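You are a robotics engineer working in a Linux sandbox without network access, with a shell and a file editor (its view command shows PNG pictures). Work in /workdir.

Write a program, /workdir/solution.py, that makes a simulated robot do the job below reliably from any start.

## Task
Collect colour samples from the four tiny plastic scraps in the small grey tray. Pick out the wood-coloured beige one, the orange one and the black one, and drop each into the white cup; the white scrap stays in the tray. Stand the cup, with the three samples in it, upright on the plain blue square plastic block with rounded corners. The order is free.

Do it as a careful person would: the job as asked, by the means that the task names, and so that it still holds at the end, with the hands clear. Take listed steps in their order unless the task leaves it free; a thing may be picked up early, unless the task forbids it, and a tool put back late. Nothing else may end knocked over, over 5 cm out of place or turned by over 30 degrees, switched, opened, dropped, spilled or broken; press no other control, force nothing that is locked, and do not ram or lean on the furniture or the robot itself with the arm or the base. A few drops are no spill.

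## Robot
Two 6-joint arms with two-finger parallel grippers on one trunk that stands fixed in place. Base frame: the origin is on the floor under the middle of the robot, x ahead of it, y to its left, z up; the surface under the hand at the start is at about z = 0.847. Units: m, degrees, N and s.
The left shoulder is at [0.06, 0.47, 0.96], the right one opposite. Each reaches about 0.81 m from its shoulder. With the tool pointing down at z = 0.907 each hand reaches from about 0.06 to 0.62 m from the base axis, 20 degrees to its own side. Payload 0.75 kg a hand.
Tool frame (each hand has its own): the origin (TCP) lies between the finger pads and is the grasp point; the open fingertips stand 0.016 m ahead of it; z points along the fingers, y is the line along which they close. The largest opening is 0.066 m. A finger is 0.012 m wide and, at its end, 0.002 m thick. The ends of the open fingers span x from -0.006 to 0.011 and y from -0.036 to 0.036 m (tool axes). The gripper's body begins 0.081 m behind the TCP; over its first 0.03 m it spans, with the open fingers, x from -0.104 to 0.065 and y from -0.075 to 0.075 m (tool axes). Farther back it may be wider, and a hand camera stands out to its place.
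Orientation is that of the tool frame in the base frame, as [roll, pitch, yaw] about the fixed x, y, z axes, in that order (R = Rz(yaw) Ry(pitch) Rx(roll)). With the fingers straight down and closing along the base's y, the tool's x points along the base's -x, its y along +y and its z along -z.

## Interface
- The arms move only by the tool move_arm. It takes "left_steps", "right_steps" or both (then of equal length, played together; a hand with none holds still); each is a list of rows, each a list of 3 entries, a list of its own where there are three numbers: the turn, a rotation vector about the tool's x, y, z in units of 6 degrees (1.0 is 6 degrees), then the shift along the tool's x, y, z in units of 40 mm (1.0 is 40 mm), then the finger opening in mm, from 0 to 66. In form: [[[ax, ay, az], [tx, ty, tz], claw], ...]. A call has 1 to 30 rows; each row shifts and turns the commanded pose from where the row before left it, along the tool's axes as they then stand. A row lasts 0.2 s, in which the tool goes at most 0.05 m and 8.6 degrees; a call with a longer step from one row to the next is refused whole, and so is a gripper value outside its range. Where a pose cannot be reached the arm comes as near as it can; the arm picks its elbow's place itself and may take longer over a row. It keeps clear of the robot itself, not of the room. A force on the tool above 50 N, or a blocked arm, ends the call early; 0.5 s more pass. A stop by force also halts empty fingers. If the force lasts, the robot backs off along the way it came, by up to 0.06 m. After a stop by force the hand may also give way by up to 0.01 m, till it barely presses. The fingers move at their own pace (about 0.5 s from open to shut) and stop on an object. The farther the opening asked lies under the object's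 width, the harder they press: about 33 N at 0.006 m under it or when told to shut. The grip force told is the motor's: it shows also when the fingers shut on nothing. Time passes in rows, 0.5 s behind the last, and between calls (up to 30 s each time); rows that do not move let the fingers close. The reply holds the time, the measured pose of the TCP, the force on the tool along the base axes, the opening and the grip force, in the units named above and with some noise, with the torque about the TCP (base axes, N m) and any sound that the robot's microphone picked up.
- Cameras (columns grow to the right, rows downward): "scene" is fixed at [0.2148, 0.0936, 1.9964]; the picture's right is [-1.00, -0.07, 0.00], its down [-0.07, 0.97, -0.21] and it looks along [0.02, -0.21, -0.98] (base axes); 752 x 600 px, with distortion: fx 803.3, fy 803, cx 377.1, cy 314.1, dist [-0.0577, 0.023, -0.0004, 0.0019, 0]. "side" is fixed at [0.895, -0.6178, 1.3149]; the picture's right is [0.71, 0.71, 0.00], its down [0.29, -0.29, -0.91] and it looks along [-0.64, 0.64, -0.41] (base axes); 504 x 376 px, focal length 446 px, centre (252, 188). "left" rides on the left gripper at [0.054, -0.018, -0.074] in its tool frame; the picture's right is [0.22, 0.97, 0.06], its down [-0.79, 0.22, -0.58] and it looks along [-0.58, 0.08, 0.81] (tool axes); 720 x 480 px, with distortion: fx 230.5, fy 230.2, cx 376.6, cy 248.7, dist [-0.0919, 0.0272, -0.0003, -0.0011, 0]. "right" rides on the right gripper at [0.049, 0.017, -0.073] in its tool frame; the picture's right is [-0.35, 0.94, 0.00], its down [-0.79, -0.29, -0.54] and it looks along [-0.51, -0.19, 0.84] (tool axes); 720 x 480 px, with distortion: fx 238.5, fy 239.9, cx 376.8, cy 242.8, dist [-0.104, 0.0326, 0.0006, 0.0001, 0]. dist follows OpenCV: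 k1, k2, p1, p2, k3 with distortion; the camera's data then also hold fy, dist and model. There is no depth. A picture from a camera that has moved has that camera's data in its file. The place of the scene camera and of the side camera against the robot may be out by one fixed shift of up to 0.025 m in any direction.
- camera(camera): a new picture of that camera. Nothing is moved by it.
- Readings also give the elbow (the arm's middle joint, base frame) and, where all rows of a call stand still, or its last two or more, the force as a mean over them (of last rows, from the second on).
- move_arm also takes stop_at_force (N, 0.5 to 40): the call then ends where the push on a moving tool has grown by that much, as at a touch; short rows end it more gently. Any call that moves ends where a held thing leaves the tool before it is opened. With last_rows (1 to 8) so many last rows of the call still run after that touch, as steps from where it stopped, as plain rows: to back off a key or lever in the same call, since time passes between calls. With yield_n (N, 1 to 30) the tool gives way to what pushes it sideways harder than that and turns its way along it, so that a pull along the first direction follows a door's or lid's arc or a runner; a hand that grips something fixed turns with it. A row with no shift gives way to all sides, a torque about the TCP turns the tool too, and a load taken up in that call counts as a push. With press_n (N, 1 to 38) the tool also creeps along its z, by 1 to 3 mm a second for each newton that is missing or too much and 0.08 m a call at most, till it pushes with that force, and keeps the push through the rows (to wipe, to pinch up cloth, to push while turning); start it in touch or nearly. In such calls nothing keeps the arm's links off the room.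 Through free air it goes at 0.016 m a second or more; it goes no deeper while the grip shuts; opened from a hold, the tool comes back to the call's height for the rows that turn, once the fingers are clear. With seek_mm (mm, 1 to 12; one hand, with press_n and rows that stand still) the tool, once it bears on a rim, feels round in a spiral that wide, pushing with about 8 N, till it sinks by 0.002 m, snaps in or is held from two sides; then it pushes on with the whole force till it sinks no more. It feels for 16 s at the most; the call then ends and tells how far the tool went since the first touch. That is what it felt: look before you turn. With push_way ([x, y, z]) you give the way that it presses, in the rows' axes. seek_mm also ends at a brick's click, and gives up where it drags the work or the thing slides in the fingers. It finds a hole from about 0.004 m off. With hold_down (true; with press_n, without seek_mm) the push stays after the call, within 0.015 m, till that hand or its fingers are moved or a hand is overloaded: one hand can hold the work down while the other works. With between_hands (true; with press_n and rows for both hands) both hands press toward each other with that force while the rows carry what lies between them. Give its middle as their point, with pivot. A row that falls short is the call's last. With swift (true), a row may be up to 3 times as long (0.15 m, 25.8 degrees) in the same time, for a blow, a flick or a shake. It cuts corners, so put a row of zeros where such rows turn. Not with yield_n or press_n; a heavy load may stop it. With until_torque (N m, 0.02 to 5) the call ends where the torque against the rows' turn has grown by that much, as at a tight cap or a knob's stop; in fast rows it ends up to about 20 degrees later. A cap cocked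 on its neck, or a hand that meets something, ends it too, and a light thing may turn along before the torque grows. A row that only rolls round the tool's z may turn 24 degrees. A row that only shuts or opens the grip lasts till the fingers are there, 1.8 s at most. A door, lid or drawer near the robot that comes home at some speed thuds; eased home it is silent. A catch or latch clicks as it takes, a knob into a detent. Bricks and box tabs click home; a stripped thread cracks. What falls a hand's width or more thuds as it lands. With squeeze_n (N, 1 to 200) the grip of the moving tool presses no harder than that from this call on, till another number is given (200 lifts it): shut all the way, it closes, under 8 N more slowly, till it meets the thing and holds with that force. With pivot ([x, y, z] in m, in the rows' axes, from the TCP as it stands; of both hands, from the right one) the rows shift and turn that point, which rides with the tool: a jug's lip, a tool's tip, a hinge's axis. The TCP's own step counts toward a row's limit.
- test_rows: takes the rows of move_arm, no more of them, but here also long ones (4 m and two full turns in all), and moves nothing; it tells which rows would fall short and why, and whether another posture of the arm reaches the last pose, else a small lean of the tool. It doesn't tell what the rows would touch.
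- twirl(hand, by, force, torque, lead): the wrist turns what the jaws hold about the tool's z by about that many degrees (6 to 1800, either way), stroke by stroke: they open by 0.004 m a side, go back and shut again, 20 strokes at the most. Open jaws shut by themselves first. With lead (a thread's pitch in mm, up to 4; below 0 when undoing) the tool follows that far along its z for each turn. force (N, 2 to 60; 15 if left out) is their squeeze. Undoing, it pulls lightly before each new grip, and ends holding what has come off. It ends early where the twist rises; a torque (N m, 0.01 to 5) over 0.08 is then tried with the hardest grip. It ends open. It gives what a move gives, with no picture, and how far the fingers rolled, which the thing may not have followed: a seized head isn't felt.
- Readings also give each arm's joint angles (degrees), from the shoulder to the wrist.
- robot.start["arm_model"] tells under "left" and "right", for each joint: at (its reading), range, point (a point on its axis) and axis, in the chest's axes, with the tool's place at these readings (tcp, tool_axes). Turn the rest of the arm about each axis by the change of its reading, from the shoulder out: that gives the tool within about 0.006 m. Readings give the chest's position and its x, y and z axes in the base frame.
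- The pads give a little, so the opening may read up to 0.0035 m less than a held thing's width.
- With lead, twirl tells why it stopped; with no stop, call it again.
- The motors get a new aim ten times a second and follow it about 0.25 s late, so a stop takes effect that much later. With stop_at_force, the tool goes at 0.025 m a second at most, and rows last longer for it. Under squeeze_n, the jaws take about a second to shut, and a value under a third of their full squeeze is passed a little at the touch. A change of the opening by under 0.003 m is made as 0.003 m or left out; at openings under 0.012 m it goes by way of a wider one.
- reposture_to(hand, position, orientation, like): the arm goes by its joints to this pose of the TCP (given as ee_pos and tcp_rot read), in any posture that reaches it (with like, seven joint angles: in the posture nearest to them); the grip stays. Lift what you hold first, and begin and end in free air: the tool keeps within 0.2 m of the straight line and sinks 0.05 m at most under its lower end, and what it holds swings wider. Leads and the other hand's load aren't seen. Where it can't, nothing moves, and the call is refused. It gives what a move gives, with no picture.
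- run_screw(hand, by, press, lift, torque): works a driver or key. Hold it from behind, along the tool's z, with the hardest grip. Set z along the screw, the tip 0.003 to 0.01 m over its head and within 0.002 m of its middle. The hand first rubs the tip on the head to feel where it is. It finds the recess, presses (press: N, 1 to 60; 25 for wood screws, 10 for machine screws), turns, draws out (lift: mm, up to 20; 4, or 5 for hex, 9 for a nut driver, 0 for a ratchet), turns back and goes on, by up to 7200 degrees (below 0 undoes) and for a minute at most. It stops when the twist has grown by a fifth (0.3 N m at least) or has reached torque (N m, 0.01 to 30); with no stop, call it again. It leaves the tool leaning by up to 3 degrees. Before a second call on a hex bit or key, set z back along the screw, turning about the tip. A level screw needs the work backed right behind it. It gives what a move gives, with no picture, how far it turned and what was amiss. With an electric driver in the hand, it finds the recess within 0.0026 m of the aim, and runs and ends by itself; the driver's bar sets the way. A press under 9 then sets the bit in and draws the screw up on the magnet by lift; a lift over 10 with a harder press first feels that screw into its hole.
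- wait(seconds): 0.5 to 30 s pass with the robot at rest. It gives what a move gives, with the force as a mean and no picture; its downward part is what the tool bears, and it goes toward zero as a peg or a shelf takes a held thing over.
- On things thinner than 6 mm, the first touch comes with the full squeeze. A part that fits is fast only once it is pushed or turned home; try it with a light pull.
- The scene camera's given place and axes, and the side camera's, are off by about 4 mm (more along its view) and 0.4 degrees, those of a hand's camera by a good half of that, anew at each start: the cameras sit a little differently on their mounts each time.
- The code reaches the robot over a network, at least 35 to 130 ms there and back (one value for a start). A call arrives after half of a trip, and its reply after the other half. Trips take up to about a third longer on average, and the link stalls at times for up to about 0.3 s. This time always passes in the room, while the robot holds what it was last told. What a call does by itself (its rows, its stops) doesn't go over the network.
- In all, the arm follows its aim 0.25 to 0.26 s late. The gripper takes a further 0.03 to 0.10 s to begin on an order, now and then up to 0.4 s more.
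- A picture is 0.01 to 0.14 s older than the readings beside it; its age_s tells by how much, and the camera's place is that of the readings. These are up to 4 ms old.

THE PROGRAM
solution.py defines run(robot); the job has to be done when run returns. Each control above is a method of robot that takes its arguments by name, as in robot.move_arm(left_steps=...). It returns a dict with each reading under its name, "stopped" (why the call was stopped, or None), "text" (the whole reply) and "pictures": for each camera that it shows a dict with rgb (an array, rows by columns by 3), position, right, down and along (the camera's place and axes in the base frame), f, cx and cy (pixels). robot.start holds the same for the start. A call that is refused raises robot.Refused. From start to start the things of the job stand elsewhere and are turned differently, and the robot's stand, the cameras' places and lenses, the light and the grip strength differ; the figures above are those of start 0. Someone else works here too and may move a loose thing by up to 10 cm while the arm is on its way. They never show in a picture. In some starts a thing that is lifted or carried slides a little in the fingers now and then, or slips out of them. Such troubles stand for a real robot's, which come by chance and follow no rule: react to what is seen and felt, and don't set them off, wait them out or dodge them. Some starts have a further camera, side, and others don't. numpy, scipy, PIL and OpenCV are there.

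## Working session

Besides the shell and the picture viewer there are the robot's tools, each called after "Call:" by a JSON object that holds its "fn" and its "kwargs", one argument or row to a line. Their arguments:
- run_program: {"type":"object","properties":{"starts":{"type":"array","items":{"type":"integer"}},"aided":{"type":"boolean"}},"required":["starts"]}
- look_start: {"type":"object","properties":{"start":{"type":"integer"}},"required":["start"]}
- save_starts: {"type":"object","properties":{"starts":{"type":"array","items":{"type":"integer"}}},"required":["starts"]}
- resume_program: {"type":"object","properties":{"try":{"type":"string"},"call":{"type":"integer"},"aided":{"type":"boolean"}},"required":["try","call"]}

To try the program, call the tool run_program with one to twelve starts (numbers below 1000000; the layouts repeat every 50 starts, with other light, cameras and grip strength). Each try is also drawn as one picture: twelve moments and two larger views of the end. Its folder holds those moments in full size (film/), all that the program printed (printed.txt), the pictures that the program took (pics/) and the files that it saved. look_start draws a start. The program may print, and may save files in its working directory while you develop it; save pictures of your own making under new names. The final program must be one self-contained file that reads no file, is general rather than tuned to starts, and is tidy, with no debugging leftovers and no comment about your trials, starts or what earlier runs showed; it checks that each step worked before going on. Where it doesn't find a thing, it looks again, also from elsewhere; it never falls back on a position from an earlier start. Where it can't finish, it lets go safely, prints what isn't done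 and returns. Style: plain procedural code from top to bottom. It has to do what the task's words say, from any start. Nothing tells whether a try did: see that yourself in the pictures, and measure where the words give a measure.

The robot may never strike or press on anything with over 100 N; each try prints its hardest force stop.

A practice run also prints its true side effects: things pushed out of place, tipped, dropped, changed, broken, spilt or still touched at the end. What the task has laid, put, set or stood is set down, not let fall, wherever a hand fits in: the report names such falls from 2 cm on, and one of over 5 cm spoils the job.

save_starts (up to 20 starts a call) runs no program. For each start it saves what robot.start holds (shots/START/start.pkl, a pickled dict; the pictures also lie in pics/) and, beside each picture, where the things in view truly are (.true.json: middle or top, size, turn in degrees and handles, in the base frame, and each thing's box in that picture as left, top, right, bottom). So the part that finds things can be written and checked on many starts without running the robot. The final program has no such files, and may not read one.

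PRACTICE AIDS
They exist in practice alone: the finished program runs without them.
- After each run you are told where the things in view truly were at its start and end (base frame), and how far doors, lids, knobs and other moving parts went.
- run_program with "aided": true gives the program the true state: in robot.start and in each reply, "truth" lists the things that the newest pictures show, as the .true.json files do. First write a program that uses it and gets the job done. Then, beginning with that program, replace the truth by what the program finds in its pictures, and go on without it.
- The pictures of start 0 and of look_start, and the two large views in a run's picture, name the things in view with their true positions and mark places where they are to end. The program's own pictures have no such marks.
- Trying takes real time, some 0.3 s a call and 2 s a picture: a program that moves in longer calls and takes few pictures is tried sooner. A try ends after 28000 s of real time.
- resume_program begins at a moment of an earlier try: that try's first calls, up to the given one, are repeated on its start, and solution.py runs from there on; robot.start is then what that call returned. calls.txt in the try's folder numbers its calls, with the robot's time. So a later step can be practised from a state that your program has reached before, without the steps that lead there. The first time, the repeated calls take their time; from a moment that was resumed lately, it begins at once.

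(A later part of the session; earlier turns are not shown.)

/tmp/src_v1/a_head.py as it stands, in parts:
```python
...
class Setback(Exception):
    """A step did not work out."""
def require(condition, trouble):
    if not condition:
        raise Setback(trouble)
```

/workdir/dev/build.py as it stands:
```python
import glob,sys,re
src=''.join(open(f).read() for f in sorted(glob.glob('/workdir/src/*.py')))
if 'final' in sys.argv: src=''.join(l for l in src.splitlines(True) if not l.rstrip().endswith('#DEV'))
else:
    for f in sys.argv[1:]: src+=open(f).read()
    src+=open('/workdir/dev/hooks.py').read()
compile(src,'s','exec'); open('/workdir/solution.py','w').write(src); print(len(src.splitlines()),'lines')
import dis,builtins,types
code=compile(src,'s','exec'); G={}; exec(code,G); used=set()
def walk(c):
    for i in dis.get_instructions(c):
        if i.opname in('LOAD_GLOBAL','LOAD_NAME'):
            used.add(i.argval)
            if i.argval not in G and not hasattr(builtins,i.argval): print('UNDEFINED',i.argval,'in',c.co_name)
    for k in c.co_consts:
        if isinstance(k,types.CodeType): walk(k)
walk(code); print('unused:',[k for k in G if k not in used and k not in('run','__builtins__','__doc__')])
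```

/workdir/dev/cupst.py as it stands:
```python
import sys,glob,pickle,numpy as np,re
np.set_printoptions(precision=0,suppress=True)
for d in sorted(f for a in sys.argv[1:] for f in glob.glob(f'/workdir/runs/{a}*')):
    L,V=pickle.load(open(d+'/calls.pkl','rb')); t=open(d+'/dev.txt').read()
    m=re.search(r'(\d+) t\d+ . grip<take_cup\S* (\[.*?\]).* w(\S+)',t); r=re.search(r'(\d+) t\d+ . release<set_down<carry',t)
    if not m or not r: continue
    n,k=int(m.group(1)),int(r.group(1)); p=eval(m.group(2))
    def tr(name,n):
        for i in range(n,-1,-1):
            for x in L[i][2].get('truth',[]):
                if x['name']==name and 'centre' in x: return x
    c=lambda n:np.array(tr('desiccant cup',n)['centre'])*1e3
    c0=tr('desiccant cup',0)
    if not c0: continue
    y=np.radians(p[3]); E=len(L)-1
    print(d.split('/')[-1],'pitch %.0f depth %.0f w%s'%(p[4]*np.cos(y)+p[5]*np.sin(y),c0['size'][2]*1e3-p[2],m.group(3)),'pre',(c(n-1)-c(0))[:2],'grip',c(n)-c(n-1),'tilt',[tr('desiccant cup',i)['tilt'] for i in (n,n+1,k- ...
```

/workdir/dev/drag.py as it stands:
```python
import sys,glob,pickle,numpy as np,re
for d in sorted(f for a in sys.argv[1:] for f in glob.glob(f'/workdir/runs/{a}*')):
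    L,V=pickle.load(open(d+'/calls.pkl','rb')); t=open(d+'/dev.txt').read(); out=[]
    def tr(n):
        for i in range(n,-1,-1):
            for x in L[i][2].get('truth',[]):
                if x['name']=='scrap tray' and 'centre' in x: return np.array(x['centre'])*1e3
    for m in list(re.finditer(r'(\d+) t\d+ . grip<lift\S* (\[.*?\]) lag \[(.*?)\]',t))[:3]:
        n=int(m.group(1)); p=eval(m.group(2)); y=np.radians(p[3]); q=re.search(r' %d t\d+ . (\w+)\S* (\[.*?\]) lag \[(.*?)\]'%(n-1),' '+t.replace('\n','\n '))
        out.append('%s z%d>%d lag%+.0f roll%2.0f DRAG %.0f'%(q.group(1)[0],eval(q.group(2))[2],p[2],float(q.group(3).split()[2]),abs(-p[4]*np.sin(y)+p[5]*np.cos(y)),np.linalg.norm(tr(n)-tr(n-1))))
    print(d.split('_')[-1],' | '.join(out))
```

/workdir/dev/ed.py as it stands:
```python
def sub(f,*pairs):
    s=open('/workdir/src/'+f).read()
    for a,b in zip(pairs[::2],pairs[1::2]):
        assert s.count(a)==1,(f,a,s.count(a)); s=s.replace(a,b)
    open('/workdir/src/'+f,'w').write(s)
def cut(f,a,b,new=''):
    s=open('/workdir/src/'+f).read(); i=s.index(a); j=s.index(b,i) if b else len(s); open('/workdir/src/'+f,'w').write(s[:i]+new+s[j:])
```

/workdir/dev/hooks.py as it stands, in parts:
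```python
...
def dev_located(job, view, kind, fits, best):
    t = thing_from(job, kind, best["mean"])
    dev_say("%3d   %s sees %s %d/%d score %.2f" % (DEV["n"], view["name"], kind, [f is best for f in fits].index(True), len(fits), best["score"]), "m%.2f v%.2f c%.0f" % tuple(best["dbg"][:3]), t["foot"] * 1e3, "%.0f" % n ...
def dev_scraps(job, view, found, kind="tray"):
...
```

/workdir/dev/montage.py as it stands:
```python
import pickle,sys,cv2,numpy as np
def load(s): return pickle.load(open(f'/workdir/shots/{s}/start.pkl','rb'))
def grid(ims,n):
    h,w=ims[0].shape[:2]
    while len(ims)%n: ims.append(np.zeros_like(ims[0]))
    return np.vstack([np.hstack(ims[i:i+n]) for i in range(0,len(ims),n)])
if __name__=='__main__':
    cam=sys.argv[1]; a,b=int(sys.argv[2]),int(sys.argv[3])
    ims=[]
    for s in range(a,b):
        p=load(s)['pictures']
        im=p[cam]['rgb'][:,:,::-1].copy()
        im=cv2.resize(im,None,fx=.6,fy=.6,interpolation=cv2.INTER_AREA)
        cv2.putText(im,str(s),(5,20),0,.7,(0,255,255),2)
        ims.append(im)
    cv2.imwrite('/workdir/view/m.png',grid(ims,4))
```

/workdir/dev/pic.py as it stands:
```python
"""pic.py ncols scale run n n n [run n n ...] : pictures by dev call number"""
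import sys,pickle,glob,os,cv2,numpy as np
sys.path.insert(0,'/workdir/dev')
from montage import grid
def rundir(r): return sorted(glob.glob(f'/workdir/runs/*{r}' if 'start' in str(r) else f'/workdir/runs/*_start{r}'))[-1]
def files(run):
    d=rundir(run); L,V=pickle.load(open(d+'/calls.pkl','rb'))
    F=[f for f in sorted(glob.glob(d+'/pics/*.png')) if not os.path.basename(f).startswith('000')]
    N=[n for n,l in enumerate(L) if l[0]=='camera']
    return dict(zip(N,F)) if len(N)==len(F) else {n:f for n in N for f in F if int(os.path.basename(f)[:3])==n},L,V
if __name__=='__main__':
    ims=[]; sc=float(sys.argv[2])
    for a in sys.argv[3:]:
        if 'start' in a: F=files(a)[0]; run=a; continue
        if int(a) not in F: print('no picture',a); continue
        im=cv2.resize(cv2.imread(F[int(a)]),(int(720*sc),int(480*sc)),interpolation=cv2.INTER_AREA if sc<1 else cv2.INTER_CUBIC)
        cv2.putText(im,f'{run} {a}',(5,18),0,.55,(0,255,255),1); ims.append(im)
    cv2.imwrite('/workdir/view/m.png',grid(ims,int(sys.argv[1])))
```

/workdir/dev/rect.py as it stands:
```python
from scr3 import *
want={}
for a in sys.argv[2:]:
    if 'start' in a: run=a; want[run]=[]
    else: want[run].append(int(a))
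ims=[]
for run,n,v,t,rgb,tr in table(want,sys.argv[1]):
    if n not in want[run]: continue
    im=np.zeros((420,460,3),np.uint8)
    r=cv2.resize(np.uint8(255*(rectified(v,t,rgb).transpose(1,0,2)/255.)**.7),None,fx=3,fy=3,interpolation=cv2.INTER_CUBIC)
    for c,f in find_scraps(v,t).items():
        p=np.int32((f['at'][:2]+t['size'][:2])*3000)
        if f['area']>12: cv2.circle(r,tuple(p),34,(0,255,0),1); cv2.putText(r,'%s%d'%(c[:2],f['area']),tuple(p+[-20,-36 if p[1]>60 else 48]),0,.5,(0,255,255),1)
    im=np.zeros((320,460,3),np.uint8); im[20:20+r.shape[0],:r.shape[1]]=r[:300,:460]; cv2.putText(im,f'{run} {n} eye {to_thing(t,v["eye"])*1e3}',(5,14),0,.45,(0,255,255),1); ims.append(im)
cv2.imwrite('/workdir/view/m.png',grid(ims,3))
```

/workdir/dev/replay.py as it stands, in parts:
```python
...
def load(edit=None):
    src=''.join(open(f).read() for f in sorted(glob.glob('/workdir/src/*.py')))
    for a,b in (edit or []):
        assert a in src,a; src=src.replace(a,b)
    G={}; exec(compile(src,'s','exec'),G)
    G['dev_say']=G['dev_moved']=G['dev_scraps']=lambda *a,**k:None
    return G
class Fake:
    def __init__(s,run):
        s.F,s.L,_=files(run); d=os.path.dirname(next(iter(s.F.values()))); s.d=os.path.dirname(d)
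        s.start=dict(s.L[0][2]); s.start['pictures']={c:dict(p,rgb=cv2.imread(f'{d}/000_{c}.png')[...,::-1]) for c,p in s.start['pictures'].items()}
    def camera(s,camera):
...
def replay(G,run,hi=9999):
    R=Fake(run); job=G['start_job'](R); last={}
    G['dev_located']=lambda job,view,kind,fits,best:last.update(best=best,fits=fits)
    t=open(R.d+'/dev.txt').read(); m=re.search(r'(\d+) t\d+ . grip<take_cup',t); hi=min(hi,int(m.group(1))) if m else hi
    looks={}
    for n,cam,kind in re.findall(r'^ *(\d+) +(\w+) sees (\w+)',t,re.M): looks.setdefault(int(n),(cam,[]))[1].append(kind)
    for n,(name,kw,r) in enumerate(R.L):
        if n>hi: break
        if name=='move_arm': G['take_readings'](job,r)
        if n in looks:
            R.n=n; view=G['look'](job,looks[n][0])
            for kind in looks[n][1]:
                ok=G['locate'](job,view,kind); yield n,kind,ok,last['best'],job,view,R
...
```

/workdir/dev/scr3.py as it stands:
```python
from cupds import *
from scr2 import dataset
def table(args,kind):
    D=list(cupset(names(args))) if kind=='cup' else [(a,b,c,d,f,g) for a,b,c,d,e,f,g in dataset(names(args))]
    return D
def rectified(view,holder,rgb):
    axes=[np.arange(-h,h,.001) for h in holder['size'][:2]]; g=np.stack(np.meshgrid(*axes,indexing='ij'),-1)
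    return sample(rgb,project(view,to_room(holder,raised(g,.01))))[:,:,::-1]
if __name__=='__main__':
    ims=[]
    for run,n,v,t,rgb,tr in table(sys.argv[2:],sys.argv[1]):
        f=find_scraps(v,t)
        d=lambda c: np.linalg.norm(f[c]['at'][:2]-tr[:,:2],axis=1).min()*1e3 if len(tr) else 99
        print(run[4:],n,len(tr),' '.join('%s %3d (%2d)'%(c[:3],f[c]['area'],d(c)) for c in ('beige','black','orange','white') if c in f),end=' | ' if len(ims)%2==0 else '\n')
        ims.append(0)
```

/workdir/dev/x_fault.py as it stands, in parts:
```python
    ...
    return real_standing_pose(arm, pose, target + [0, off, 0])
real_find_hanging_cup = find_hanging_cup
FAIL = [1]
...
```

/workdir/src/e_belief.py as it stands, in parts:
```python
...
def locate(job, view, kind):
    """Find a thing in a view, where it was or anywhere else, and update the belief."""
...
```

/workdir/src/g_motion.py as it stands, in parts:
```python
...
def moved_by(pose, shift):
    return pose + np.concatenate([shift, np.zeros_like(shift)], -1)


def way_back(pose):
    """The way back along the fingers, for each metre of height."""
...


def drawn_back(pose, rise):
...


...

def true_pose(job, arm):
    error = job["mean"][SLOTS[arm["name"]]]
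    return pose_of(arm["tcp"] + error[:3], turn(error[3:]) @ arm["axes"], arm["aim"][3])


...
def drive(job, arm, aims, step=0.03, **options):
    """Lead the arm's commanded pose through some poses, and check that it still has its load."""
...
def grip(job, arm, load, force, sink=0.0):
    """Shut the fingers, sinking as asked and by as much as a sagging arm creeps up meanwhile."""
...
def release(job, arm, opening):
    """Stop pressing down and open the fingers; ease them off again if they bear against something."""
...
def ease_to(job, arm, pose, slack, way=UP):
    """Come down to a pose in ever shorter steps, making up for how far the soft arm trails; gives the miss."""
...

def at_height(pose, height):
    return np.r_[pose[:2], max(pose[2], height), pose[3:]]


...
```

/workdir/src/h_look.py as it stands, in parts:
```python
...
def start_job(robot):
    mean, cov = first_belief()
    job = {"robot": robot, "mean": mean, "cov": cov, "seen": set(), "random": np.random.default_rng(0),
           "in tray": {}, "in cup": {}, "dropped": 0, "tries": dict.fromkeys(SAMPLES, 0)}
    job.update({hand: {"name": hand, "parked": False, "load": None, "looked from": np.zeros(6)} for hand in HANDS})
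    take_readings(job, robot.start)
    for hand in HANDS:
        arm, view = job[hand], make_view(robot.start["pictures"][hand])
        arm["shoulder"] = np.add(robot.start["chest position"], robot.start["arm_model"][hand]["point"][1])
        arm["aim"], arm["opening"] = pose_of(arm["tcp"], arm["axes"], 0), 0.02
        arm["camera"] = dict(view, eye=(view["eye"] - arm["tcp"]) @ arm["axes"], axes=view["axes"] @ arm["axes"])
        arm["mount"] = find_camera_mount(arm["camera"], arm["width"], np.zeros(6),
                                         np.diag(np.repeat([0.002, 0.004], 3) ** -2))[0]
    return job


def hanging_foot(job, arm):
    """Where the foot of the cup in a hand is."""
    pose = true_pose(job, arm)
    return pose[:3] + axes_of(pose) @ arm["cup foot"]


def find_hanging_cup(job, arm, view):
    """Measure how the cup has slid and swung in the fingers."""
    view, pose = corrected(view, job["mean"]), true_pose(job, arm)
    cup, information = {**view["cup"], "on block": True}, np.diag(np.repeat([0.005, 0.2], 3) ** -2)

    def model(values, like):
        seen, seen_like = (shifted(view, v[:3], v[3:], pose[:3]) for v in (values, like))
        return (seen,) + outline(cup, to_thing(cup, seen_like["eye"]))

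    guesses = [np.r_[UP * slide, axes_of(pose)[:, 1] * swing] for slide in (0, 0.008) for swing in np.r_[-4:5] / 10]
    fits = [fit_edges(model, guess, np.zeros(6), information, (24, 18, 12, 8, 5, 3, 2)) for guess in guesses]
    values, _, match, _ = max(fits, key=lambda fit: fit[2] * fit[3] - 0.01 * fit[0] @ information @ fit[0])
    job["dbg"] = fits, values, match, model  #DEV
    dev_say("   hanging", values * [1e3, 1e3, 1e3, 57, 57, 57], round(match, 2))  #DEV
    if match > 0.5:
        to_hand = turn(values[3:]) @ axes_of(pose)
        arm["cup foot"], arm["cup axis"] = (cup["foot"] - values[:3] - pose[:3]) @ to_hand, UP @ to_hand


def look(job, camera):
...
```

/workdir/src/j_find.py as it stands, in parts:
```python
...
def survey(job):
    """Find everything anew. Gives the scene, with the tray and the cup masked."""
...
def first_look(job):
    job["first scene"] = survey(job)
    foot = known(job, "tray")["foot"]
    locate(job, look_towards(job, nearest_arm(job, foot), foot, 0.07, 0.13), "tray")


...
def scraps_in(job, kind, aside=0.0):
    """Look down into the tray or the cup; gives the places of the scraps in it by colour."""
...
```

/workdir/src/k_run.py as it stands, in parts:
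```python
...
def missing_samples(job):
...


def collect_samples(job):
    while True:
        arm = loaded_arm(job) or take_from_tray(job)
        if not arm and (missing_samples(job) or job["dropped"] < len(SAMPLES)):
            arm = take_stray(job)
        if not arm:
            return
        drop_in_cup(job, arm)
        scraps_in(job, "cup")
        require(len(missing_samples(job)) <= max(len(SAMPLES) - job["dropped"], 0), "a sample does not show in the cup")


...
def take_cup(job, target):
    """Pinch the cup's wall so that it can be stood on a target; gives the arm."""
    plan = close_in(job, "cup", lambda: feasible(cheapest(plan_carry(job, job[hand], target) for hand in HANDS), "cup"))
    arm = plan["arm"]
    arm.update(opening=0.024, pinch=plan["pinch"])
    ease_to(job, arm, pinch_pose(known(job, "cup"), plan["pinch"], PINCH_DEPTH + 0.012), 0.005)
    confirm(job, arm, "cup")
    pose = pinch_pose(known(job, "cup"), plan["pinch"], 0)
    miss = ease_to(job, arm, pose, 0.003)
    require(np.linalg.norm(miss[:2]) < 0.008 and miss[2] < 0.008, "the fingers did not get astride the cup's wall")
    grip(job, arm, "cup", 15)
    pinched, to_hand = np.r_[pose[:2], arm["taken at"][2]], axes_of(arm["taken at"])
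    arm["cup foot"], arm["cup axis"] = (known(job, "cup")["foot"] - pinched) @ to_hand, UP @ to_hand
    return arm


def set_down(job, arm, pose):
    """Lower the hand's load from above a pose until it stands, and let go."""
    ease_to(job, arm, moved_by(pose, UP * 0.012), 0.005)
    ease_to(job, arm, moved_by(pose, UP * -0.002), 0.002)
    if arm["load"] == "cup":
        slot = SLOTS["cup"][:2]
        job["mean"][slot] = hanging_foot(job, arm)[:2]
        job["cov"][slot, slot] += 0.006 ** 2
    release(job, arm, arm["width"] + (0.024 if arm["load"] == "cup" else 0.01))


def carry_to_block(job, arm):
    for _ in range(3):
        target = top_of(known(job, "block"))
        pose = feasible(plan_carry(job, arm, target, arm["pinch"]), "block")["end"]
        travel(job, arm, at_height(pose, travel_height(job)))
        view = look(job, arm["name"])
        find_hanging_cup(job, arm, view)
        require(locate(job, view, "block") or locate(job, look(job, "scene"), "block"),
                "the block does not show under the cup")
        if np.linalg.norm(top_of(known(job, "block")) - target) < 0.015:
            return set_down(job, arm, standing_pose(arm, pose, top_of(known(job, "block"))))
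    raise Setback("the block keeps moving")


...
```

Call:
{"fn": "resume_program", "kwargs": {
  "try": "025_start115",
  "call": 96,
  "aided": true
}}

```text
start 115: the program ran to its end; ended at 197 s after 46 calls; force stops 0; side effects: the hand isn't clear of beads cup; picture: runs/029_start115/film.png
truly, at the start (base frame, m): purge scrap middle [0.364, 0.218, 0.859], turned -118.0 degrees; desiccant cup middle [0.346, -0.137, 0.885], turned 3.0 degrees; purge scrap middle [0.37, 0.179, 0.859], turned -36.0 degrees; purge scrap middle [0.347, 0.152, 0.859], turned 102.0 degrees; weighing riser top [0.347, -0.277, 0.877], turned -95.0 degrees; purge scrap middle [0.355, 0.111, 0.859], turned -103.0 degrees; scrap tray middle [0.355, 0.159, 0.871], turned -103.0 degrees; weighing riser middle [0.347, -0.277, 0.863], turned -91.0 degrees; sponge middle [0.588, -0.122, 0.865]; printed gear middle [0.578, 0.167, 0.856], turned -32.0 degrees; printed bracket middle [0.62, 0.032, 0.867], turned 6.0 degrees
truly, at the end (base frame, m): purge scrap middle [0.349, -0.157, 0.858], turned -120.0 degrees; desiccant cup middle [0.343, -0.142, 0.885], turned -2.0 degrees; purge scrap middle [0.339, -0.14, 0.86], turned 9.0 degrees; purge scrap middle [0.356, -0.134, 0.858], turned 22.0 degrees; weighing riser top [0.347, -0.277, 0.877], turned -95.0 degrees; weighing riser middle [0.347, -0.277, 0.863], turned -91.0 degrees; sponge middle [0.588, -0.122, 0.865]; nail brush middle [0.649, -0.211, 0.865], turned -155.0 degrees; purge scrap middle [0.355, 0.113, 0.859], turned -102.0 degrees; printed bracket middle [0.62, 0.032, 0.867], turned 6.0 degrees; scrap tray middle [0.355, 0.16, 0.871], turned -102.0 degrees; sanding block middle [0.611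, -0.403, 0.863], turned 3.0 degrees; printed clip middle [0.511, -0.484, 0.857], turned 132.0 degrees; printed gear middle [0.578, 0.167, 0.856], turned -32.0 degrees
7 0 15 w2.1 g16 [ 4.2 30.4 30.8] [-1.2 11.  -0.1] [ 1.8 -2.8 -4.5]
7 1.5 200 w2.7 g7 [ 4.7 30.8 29.7] [0.5 0.5 2.1] [-1.3  0.6 -7.7]
0 0 15 w2.2 g15 [ 4.  30.5 28.9] [5.7 5.7 6.6] [ 2.4 -1.2 -2.7]
7 0 7 w2.6 g5 [ 5.3 30.6 35.3] [1.2 1.  3.2] [-0.1  0.3 -5.5]
7 1 200 w1.8 g26 [ 3.6 30.5 35.7] [0.6 6.4 6.6] [ 0.5 -0.4 -4.4]
0 0 15 w2.7 g15 [ 6.5 30.8 42.8] [0.2 1.7 3.2] [ 2.2 -0.6 -3.2]
```

```bash
cd /workdir/dev && cat > stuck.py <<'E'
from replay import *
import json,copy
G=load(); run='025_start115'
for _,_,_,_,job,view,R in replay(G,run): pass
hand='right'; arm=job[hand]; p=G['true_pose'](job,arm); A=G['axes_of'](p); arm['cup foot']=(G['known'](job,'cup')['foot']-p[:3])@A; arm['cup axis']=A[2]; arm['load']='cup'
G['take_readings'](job,R.L[98][2]); R.n=99; view=G['look'](job,hand); G['find_hanging_cup'](job,arm,view); G['locate'](job,view,'block')
G['take_readings'](job,R.L[104][2]); slot=G['SLOTS']['cup'][:2]; job['mean'][slot]=G['hanging_foot'](job,arm)[:2]; job['cov'][slot,slot]+=0.006**2; arm['load']=None; arm['width']=0.0261
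m0,c0,l0=job['mean'].copy(),job['cov'].copy(),arm['looked from'].copy()
G['dev_located']=lambda job,view,kind,fits,best:print('  ',[('%.2f'%f['score'],'m%.2f v%.2f c%.0f'%tuple(f['dbg'][:3])) for f in fits],(best['mean']-m0)[slot]*1e3)
for f in sorted(glob.glob('/workdir/runs/026_start115/pics/*right.png'))[1:]:
    pic=json.load(open(f[:-4]+'.json')); pic['rgb']=cv2.imread(f)[...,::-1]
    R.camera=lambda camera:{'pictures':{camera:pic}}
    job['mean'],job['cov'],arm['looked from']=m0.copy(),c0.copy(),l0.copy()
    view=G['look'](job,hand); print(f[-14:],'z %.0f'%((G['true_pose'](job,arm)[2]-m0[0])*1e3)); print('  ',G['locate'](job,view,'cup'))
E
python3 stuck.py
```

```text
/130_right.png z 79
   [('0.10', 'm0.18 v0.76 c1'), ('-0.00', 'm0.05 v0.59 c52'), ('-0.06', 'm0.15 v0.60 c0')] [-0.7 -0.1]
   False
/133_right.png z 80
   [('0.13', 'm0.22 v0.73 c0'), ('0.68', 'm0.77 v0.70 c5'), ('0.64', 'm0.79 v0.70 c3')] [-5.6  6.5]
   True
/135_right.png z 85
   [('0.25', 'm0.33 v0.72 c2'), ('0.21', 'm0.29 v0.72 c2'), ('0.15', 'm0.29 v0.72 c0')] [-5.7  5.7]
   False
/137_right.png z 92
   [('0.14', 'm0.22 v0.74 c1'), ('0.17', 'm0.25 v0.73 c1'), ('0.14', 'm0.28 v0.73 c0')] [-1.9  6.3]
   False
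/139_right.png z 101
   [('0.20', 'm0.27 v0.77 c2'), ('0.10', 'm0.13 v0.88 c17'), ('-0.06', 'm0.16 v0.88 c0')] [-0.7  8.1]
   False
```

```bash
cd /workdir/dev && python3 - <<'E'
from ed import *
sub('k_run.py','grip(job, arm, "cup", 15)','grip(job, arm, "cup", 7)')
cut('k_run.py','def set_down(','def carry_to_block','''def leave_cup(job, arm):
    """Let go of the cup. It may cling to a finger, so slide down its wall and see that it stays behind."""
    slot, pose = SLOTS["cup"][:2], true_pose(job, arm)
    job["mean"][slot] = hanging_foot(job, arm)[:2]
    job["cov"][slot, slot] += 0.006 ** 2
    release(job, arm, arm["width"] + 0.022)
    for depth in (0.007, 0.012, 0.016):
        ease_to(job, arm, drawn_back(pose, -depth), 0.003, way_back(pose))
        rise_to(job, arm, pose[2] + 0.012)
        if locate(job, look(job, arm["name"]), "cup"):
            return
    raise Setback("the cup is not seen to stand free")


def set_down(job, arm, pose):
    """Lower the hand's load from above a pose until it stands, and let go."""
    ease_to(job, arm, moved_by(pose, UP * 0.012), 0.005)
    ease_to(job, arm, moved_by(pose, UP * -0.002), 0.002)
    if arm["load"] == "cup":
        leave_cup(job, arm)
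    else:
        release(job, arm, arm["width"] + 0.01)


''')
sub('g_motion.py','''def at_height(''','''def rise_to(job, arm, height):
    """Draw the fingers back in short steps until they have truly reached a height."""
    for _ in range(7):
        short = height - true_pose(job, arm)[2]
        if short < 0:
            break
        drive(job, arm, [drawn_back(arm["aim"], min(short + 0.005, 0.02))], 0.008)


def at_height(''')
E
cd .. && python3 dev/build.py
```

```text
1415 lines
unused: ['time']
```

Call:
{"fn": "run_program", "kwargs": {
  "starts": [115,124],
  "aided": true
}}

```text
start 115: the program ran to its end; ended at 159 s after 116 calls; force stops 0; side effects: none; picture: runs/030_start115/film.png
truly, at the start (base frame, m): purge scrap middle [0.364, 0.218, 0.859], turned -118.0 degrees; desiccant cup middle [0.346, -0.137, 0.885], turned 3.0 degrees; purge scrap middle [0.37, 0.179, 0.859], turned -36.0 degrees; purge scrap middle [0.347, 0.152, 0.859], turned 102.0 degrees; weighing riser top [0.347, -0.277, 0.877], turned -95.0 degrees; purge scrap middle [0.355, 0.111, 0.859], turned -103.0 degrees; scrap tray middle [0.355, 0.159, 0.871], turned -103.0 degrees; weighing riser middle [0.347, -0.277, 0.863], turned -91.0 degrees; sponge middle [0.588, -0.122, 0.865]; printed gear middle [0.578, 0.167, 0.856], turned -32.0 degrees; printed bracket middle [0.62, 0.032, 0.867], turned 6.0 degrees
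truly, at the end (base frame, m): purge scrap middle [0.344, -0.279, 0.889], turned 109.0 degrees; desiccant cup middle [0.348, -0.278, 0.915], turned -16.0 degrees; purge scrap middle [0.363, -0.278, 0.889], turned 152.0 degrees; purge scrap middle [0.346, -0.26, 0.889], turned 20.0 degrees; weighing riser top [0.347, -0.277, 0.877], turned -95.0 degrees; weighing riser middle [0.347, -0.277, 0.863], turned -91.0 degrees; scrap tray middle [0.355, 0.159, 0.871], turned -103.0 degrees; purge scrap middle [0.355, 0.112, 0.859], turned -103.0 degrees
Done.

start 124: the program ran to its end; ended at 180 s after 118 calls; force stops 0; side effects: none; picture: runs/030_start124/film.png
truly, at the start (base frame, m): purge scrap middle [0.379, 0.12, 0.867], turned 89.0 degrees; desiccant cup middle [0.501, 0.05, 0.895], turned -18.0 degrees; purge scrap middle [0.412, 0.162, 0.867], turned 121.0 degrees; purge scrap middle [0.42, 0.109, 0.867], turned 1.0 degrees; weighing riser top [0.435, -0.179, 0.888], turned -22.0 degrees; scrap tray middle [0.4, 0.115, 0.88], turned -100.0 degrees; weighing riser middle [0.435, -0.179, 0.872], turned -18.0 degrees; purge scrap middle [0.402, 0.065, 0.867], turned -100.0 degrees; printed bracket middle [0.543, 0.164, 0.876], turned -55.0 degrees; nail brush middle [0.594, -0.11, 0.873], turned -131.0 degrees; printed gear middle [0.611, 0.264, 0.864], turned 111.0 degrees; printed clip middle [0.514, -0.342, 0.864], turned 57.0 degrees; sponge middle [0.616, 0.062, 0.872]
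truly, at the end (base frame, m): purge scrap middle [0.427, -0.167, 0.9], turned -1.0 degrees; desiccant cup middle [0.431, -0.183, 0.927], turned -33.0 degrees; purge scrap middle [0.413, -0.183, 0.9], turned -168.0 degrees; purge scrap middle [0.446, -0.194, 0.899], turned -26.0 degrees; weighing riser top [0.435, -0.179, 0.888], turned -22.0 degrees; scrap tray middle [0.4, 0.115, 0.88], turned -100.0 degrees; purge scrap middle [0.402, 0.065, 0.867], turned -100.0 degrees; weighing riser middle [0.435, -0.179, 0.872], turned -18.0 degrees
Done.
```

```bash
cd /workdir && sed -i 's/release<set_down<carry/release<(?:set_down<carry|leave_cup)/' dev/cupst.py; python3 dev/cupst.py 025 030; for s in 115 124; do grep "grip<take_cup" runs/030_start$s/dev.txt | cut -c1-150; grep -A14 -m1 "release<leave" runs/030_start$s/dev.txt | grep -v -E "miss|look|scene" | cut -c1-150; done; cd dev; python3 rect.py cup 025_start129 86
```

```text
025_start108 pitch 2 depth 24 w2.3 pre [ 0. -1.] grip [ 0. -1.  1.] tilt [1, 3, 2] release [ 0. -1.  0.] leave [0. 0.] off [-1.  0.]
025_start113 pitch 34 depth 24 w5.1 pre [0. 0.] grip [1. 0. 3.] tilt [5, 9, 2] release [-1. -3. -1.] leave [-2.  4.] off [-2.  3.]
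025_start115 pitch -0 depth 22 w2.1 pre [0. 0.] grip [3. 1. 1.] tilt [2, 2, 1] release [-4. 11.  1.] leave [-146.  194.] off [-149.  205.]
025_start117 pitch 16 depth 24 w3.2 pre [0. 0.] grip [0. 4. 0.] tilt [1, 2, 1] release [ 0.  1. -2.] leave [0. 0.] off [0. 2.]
025_start120 pitch 0 depth 23 w3.5 pre [0. 0.] grip [0. 1. 0.] tilt [0, 1, 3] release [-1.  0.  0.] leave [ 0. -1.] off [1. 0.]
025_start122 pitch 0 depth 22 w3.2 pre [0. 0.] grip [1. 0. 0.] tilt [0, 0, 0] release [0. 0. 0.] leave [0. 0.] off [0. 1.]
025_start127 pitch 1 depth 21 w3.7 pre [0. 0.] grip [ 0. -1.  0.] tilt [0, 1, 1] release [ 0.  0. -1.] leave [0. 0.] off [ 0. -2.]
025_start128 pitch 0 depth 25 w2.4 pre [0. 0.] grip [ 1. -1.  0.] tilt [1, 2, 1] release [-1.  0.  0.] leave [0. 0.] off [ 1. -1.]
025_start129 pitch 1 depth 22 w2.6 pre [0. 0.] grip [-1.  0.  0.] tilt [1, 1, 1] release [0. 0. 0.] leave [0. 0.] off [ 1. -1.]
025_start132 pitch 20 depth 28 w2.8 pre [0. 0.] grip [-1.  2.  1.] tilt [3, 2, 1] release [1. 0. 0.] leave [0. 0.] off [1. 1.]
025_start135 pitch 1 depth 22 w2.7 pre [0. 1.] grip [-3.  1.  1.] tilt [0, 1, 1] release [0. 0. 0.] leave [0. 0.] off [-2. -1.]
025_start138 pitch 35 depth 23 w4.6 pre [0. 0.] grip [3. 1. 2.] tilt [6, 7, 1] release [-3.  0.  0.] leave [0. 0.] off [2. 0.]
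030_start115 pitch -0 depth 23 w2.3 pre [0. 0.] grip [3. 1. 1.] tilt [1, 1, 1] release [1. 0. 0.] leave [0. 0.] off [ 1. -1.]
030_start124 pitch 36 depth 30 w6.5 pre [0. 0.] grip [ 1. -5.  0.] tilt [1, 3, 2] release [-2.  0.  0.] leave [-8. -3.] off [-4. -4.]
 99 t139 r grip<take_cup<stand_cup [375, -159, 51, 51, -5, 4] lag [1.  2.6 5.8] F [8, 7, 10] w2.3 g9 
108 t150 r release<leave_cup<set_down [368, -308, 80, 35, -2, 4] lag [1.  2.7 7.1] F [1, 0, 0] w24.4 g0 
109 t151 r ease_to<leave_cup<set_down [367, -308, 73, 35, -2, 4] lag [1.3 1.7 6. ] F [3, 1, 7] w24.4 g0 
110 t152 r rise_to<leave_cup<set_down [363, -310, 79, 35, -4, 3] lag [-3.6  0.5 -7.6] F [-4, -1, -6] w24.4 g0 
111 t153 r rise_to<leave_cup<set_down [364, -310, 92, 35, -4, 3] lag [ -3.4   0.9 -11.8] F [0, 1, -9] w24.4 g0 
112   right sees cup 1/3 score 0.75 m0.82 v0.78 c0 [ 350.7 -278.7  878. ] -0 [38.  38.  73.8] err [ 1.2 -3.1  1.   1.1  0.9  0.6]
113 t155 r go_through<travel<close_in [367, -261, 171, 38, -13, 4] lag [-1.7 -2.4  0.9] F [-13, -9, -8] w24.4 g0 
114   right sees cup 0/3 score 0.70 m0.70 v1.00 c3 [ 350.5 -278.5  878.3] -0 [37.9 37.9 73.7] err [ 1.6 -1.6  2.7  0.3  1.   0.6]
114   scraps ora a107 (15.3 -1.1) bei a131 (-3.9 -1.0) whi a0 (9.0 12.9) bla a179 (-0.6 17.5)
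115 t159 r go_through<park<park_arms [81, -220, 214, 85, 0, -1] lag [ 1.1  0.  -6.5] F [1, 2, -8] w24.4 g0 
 98 t152 r grip<take_cup<stand_cup [526, 26, 47, 26, 30, 21] lag [ -0.5  -0.3 -20.5] F [19, 24, 1] w6.5 g18 
108 t165 r release<leave_cup<set_down [458, -204, 81, 15, 32, 12] lag [-1.5  0.4  3.6] F [-11, -8, 0] w6.3 g16 
109 t166 r release<leave_cup<set_down [458, -204, 80, 15, 32, 12] lag [-1.9  0.5  3. ] F [-7, -5, 2] w28.1 g0 
110 t167 r ease_to<leave_cup<set_down [465, -201, 79, 14, 34, 13] lag [-0.6  2.4  6.7] F [1, 3, 7] w28.1 g0 
111 t168 r ease_to<leave_cup<set_down [464, -203, 75, 15, 34, 13] lag [-0.5  2.5  7.2] F [-1, 2, 6] w28.1 g0 
112 t169 r rise_to<leave_cup<set_down [452, -209, 78, 15, 33, 12] lag [ 1.6  0.8 -9.4] F [13, 10, -4] w28.1 g0 
113 t171 r rise_to<leave_cup<set_down [437, -213, 98, 14, 33, 12] lag [ 2.1  1.2 -9.6] F [11, 9, -4] w28.1 g0 
114   right sees cup 0/3 score 0.73 m0.77 v0.86 c6 [ 433.7 -181.1  887.7] 0 [39.1 39.1 76.2] err [ 6.2 -8.4 -6.5  2.   2.8 -1.5]
115 t176 r go_through<travel<close_in [423, -152, 157, 109, -1, -7] lag [ 0.5 -1.3  3.5] F [-15, -17, -10] w28.1 g0 
116   right sees cup 0/3 score 0.59 m0.59 v1.00 c9 [ 434.3 -181.3  887.3] 0 [39.1 39.1 76.1] err [ 0.7 -5.5 -2.3  3.4  2.4 -2.3]
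116   scraps ora a139 (-16.8 1.8) bei a153 (-0.9 17.5) whi a0 (16.2 6.7) bla a119 (16.6 -10.5)
117 t180 r go_through<park<park_arms [82, -217, 210, 85, 1, 0] lag [ 2.3  3.3 -2.8] F [2, 13, 4] w28.1 g0 
```

View /workdir/view/m.png

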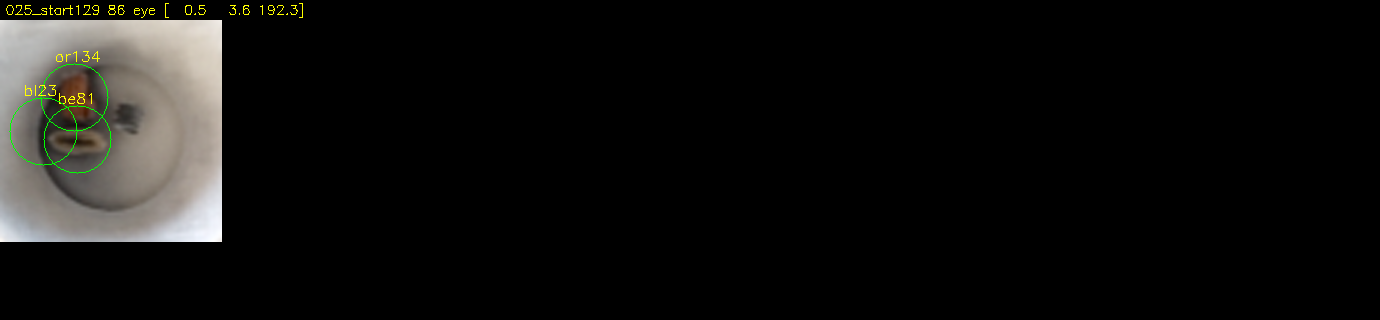

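```bash
cd /workdir/dev && python3 - <<'E'
from ed import *
cut('g_motion.py','def rise_to(','def at_height(','''def rise_to(job, arm, pose):
    """Rise in steps until the fingertips have truly got up to a pose."""
    for _ in range(7):
        rest = pose[:3] - true_pose(job, arm)[:3]
        if rest[2] < 0.004:
            break
        drive(job, arm, [moved_by(arm["aim"], rest * [0.4, 0.4, 1])], 0.008)


''')
sub('k_run.py','rise_to(job, arm, pose[2] + 0.012)','rise_to(job, arm, drawn_back(pose, 0.014))',
'''def collect_samples(job):''','''def check_cup(job):
    """Whether as many samples show in the cup as were dropped in; looks again from the sides if need be."""
    seen = {}
    for aside in (0, 0.025, -0.025):
        job["in cup"] = seen = {**seen, **scraps_in(job, "cup", aside)}
        if len(missing_samples(job)) <= max(len(SAMPLES) - job["dropped"], 0):
            return True
    return False


def collect_samples(job):''',
'''        scraps_in(job, "cup")
        require(len(missing_samples(job)) <= max(len(SAMPLES) - job["dropped"], 0), "a sample does not show in the cup")
''','''        require(check_cup(job), "a sample does not show in the cup")
''','''    scraps_in(job, "cup")
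    survey(job)''','''    check_cup(job)
    survey(job)''')
E
cd .. && python3 dev/build.py; grep -h "sees tray" runs/025_start132/dev.txt runs/025_start122/dev.txt runs/025_start135/dev.txt| awk '$7<0.55' | cut -c1-150; python3 dev/drag.py 025
```

```text
1424 lines
unused: ['time']
  5   left sees tray 0/3 score 0.34 m0.51 v0.43 c2 [383.8 242.  852. ] 91 [73.3 47.7 43.4] err [-1.7  1.6 -0.2  1.7  0.7 -1.7]
 16   right sees tray 0/3 score 0.45 m0.65 v0.35 c0 [374.6  26.  851.2] -77 [69.6 42.4 44.4] err [-0.4 -0.2 -3.1  0.2  0.8 -1. ]
 65   right sees tray 0/3 score 0.45 m0.65 v0.32 c0 [ 417.9 -183.8  854.4] -80 [67.9 41.8 44.5] err [-4.1 -4.6 -6.7 -0.7 -3.3 -0.4]
start108 e z4>3 lag+6 roll 0 DRAG 1 | e z4>3 lag+6 roll 0 DRAG 1 | e z8>8 lag-14 roll 6 DRAG 0
start113 e z5>3 lag+4 roll 0 DRAG 0 | e z5>3 lag+4 roll 1 DRAG 0 | b z6>4 lag+4 roll17 DRAG 2
start115 e z4>4 lag+7 roll 0 DRAG 0 | e z5>4 lag+7 roll 1 DRAG 0 | e z5>4 lag+6 roll 2 DRAG 0
start117 e z4>4 lag+7 roll 0 DRAG 7 | e z5>3 lag+9 roll 0 DRAG 1 | b z6>5 lag+11 roll10 DRAG 4
start120 e z4>2 lag+7 roll 1 DRAG 2 | e z6>4 lag+8 roll 0 DRAG 0 | e z5>5 lag+5 roll 1 DRAG 0
start122 e z7>7 lag+2 roll 5 DRAG 5 | e z4>3 lag-15 roll 5 DRAG 6 | e z7>7 lag-13 roll 8 DRAG 0
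start127 e z6>3 lag+6 roll 1 DRAG 0 | e z8>6 lag+4 roll 4 DRAG 0 | b z6>5 lag+9 roll13 DRAG 2
start128 e z3>2 lag+5 roll 1 DRAG 4 | e z3>2 lag+5 roll 0 DRAG 4 | b z6>6 lag+3 roll10 DRAG 3
start129 e z5>5 lag+7 roll 0 DRAG 4 | e z6>6 lag+8 roll 2 DRAG 0 | b z7>6 lag+5 roll12 DRAG 0
start132 e z4>4 lag+6 roll 0 DRAG 7 | e z4>3 lag+7 roll 1 DRAG 0 | b z5>4 lag+10 roll12 DRAG 6
start135 e z5>4 lag+7 roll 0 DRAG 0 | e z7>7 lag+3 roll 5 DRAG 0 | b z8>8 lag+6 roll16 DRAG 0
start138 e z6>6 lag+8 roll 0 DRAG 0 | e z7>7 lag+8 roll 1 DRAG 1 | e z7>6 lag+7 roll 5 DRAG 1
```

```bash
cd /workdir && head -14 runs/025_start132/dev.txt | cut -c1-160; cd dev; python3 replay.py 025_start132 5 7 025_start122 16 025_start135 65
```

```text
  1 t3 l go_through<park<park_arms [81, 218, 218, -85, 0, 1] lag [ 0.8 -1.9 -2.6] F [2, -13, 8] w19.6 g0 
  2 t7 r go_through<park<park_arms [81, -218, 218, 85, 1, 0] lag [ 1.3  1.8 -1.9] F [2, 12, 7] w19.6 g0 
  3   scene sees block 0/2 score 1.00 m1.00 v1.00 c1 [ 421.  -190.6  849.3] 36 [53.2 53.2 28.9] err [-0.   0.   1.8 -0.   0.  -0. ]
  3   scene sees cup 0/2 score 0.98 m0.98 v1.00 c0 [432.4   4.1 849.6] 0 [39.1 39.1 76.3] err [-0.   0.   1.  -0.1  0.1 -0. ]
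  3   scene sees tray 0/2 score 0.99 m0.99 v1.00 c3 [374.7 248.1 850.6] 91 [73.7 47.9 43.4] err [-0.  -0.  -1.4 -0.1  0.  -0. ]
  4 t10 l go_through<travel<look_towards [313, 291, 131, -36, 0, 0] lag [-4.4  2.8  0.9] F [-11, 8, -4] w19.6 g0 
  5   left sees tray 0/3 score 0.34 m0.51 v0.43 c2 [383.8 242.  852. ] 91 [73.3 47.7 43.4] err [-1.7  1.6 -0.2  1.7  0.7 -1.7]
  look left [-14.   -4.1  -9.8  37.6  -1.6  39.9] 6.7
  look right [-81.6 -29.5  34.2  94.4   2.   37.5] 30.1
  6 t13 l go_through<travel<close_in [408, 238, 157, -14, -6, -9] lag [-3.2  0.4  1.1] F [-16, 8, -8] w19.6 g0 
  7   left sees tray 1/3 score 1.00 m1.00 v1.00 c4 [385.3 238.5 853.8] 91 [73.4 47.7 43.5] err [-2.8  3.  -1.9  3.4  0.  -0.7]
  7   scraps ora a171 (10.2 2.4) bei a139 (-28.5 18.7) whi a142 (-47.5 -11.1) bla a67 (49.7 29.7)
  plan left [-10.8  -0.5  -0.1  -0.1   1.3  30.5] 0.2
  plan right [54.4 39.9  8.7 -0.5  0.  25.6] 188.7
```

View /workdir/view/m.png

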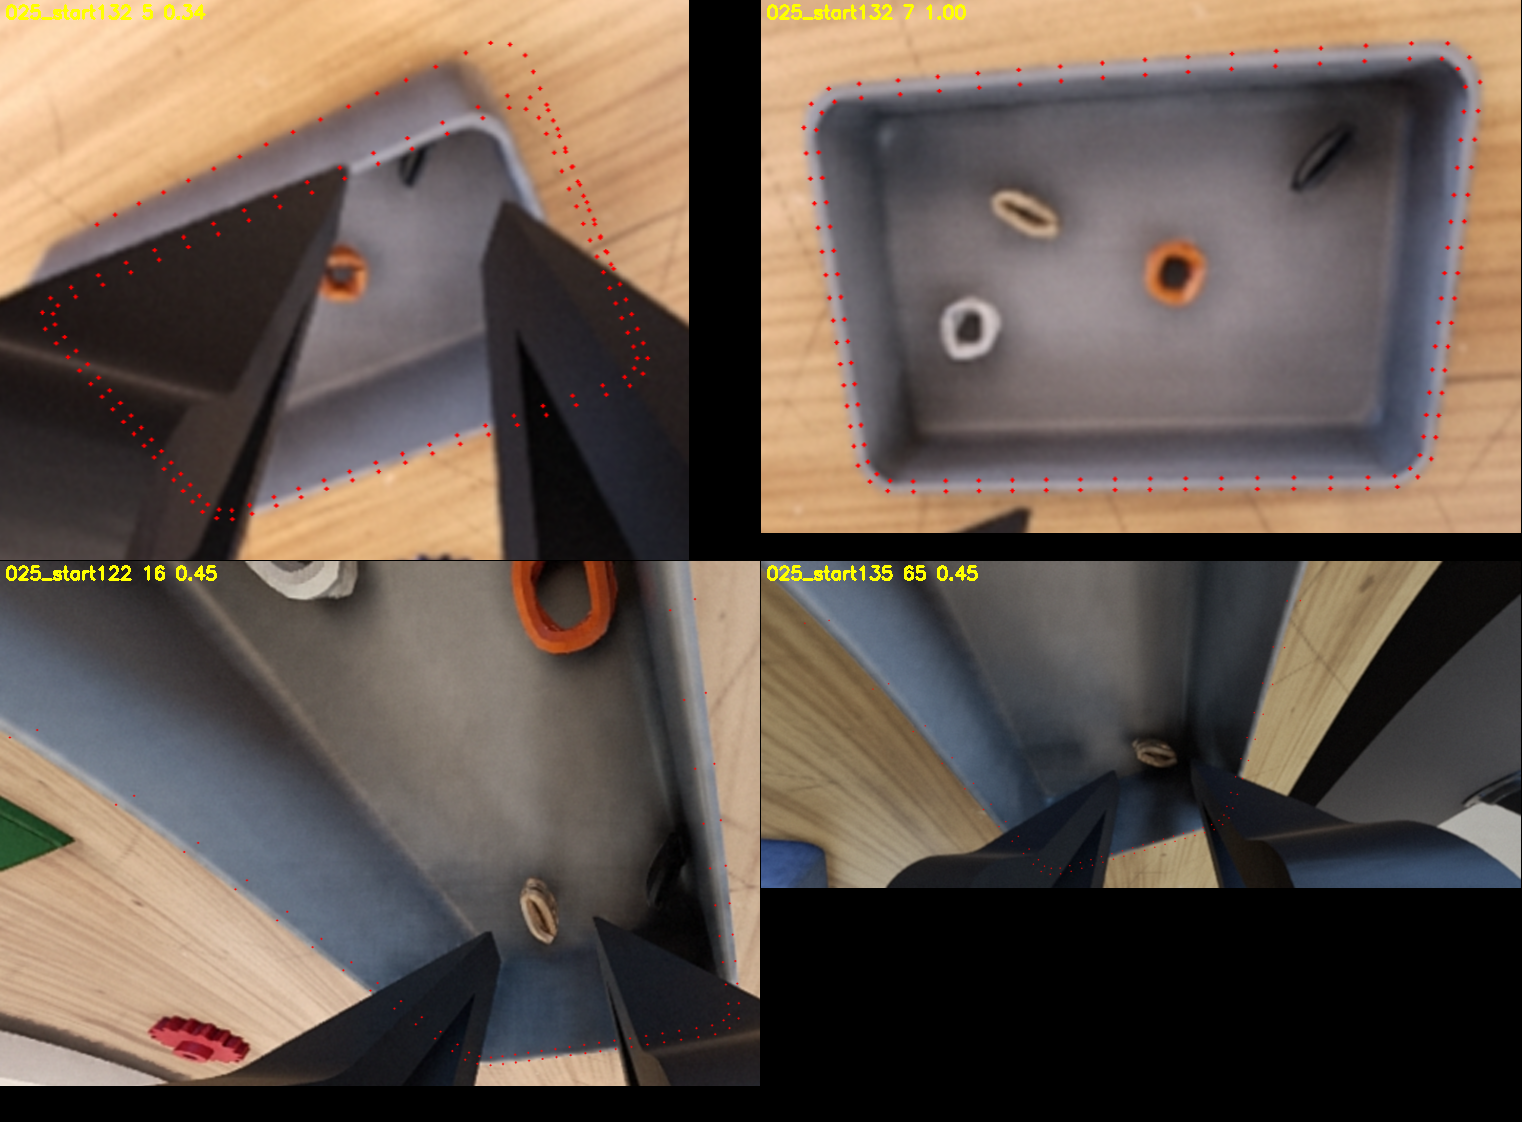

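```bash
cd /workdir && grep -h -E "^  5 +(left|right) sees tray" runs/025*/dev.txt runs/019*/dev.txt | awk '{printf "%s/%s ", $7,$9}'; cd dev; python3 - <<'E'
from ed import *
sub('j_find.py','foot, 0.07, 0.13)','foot, 0.03, 0.13)')
E
cd ..; python3 dev/build.py
```

```text
0.77/v0.34 0.80/v0.57 0.84/v0.63 0.81/v0.45 0.77/v0.42 0.83/v0.61 0.80/v0.61 0.65/v0.58 0.71/v0.64 0.34/v0.43 0.65/v0.36 0.83/v0.61 0.81/v0.43 0.85/v0.63 0.87/v0.60 0.68/v0.36 0.74/v0.42 0.73/v0.54 0.38/v0.66 0.76/v0.55 0.79/v0.58 0.78/v0.43 0.73/v0.65 0.86/v0.64 1424 lines
unused: ['time']
```

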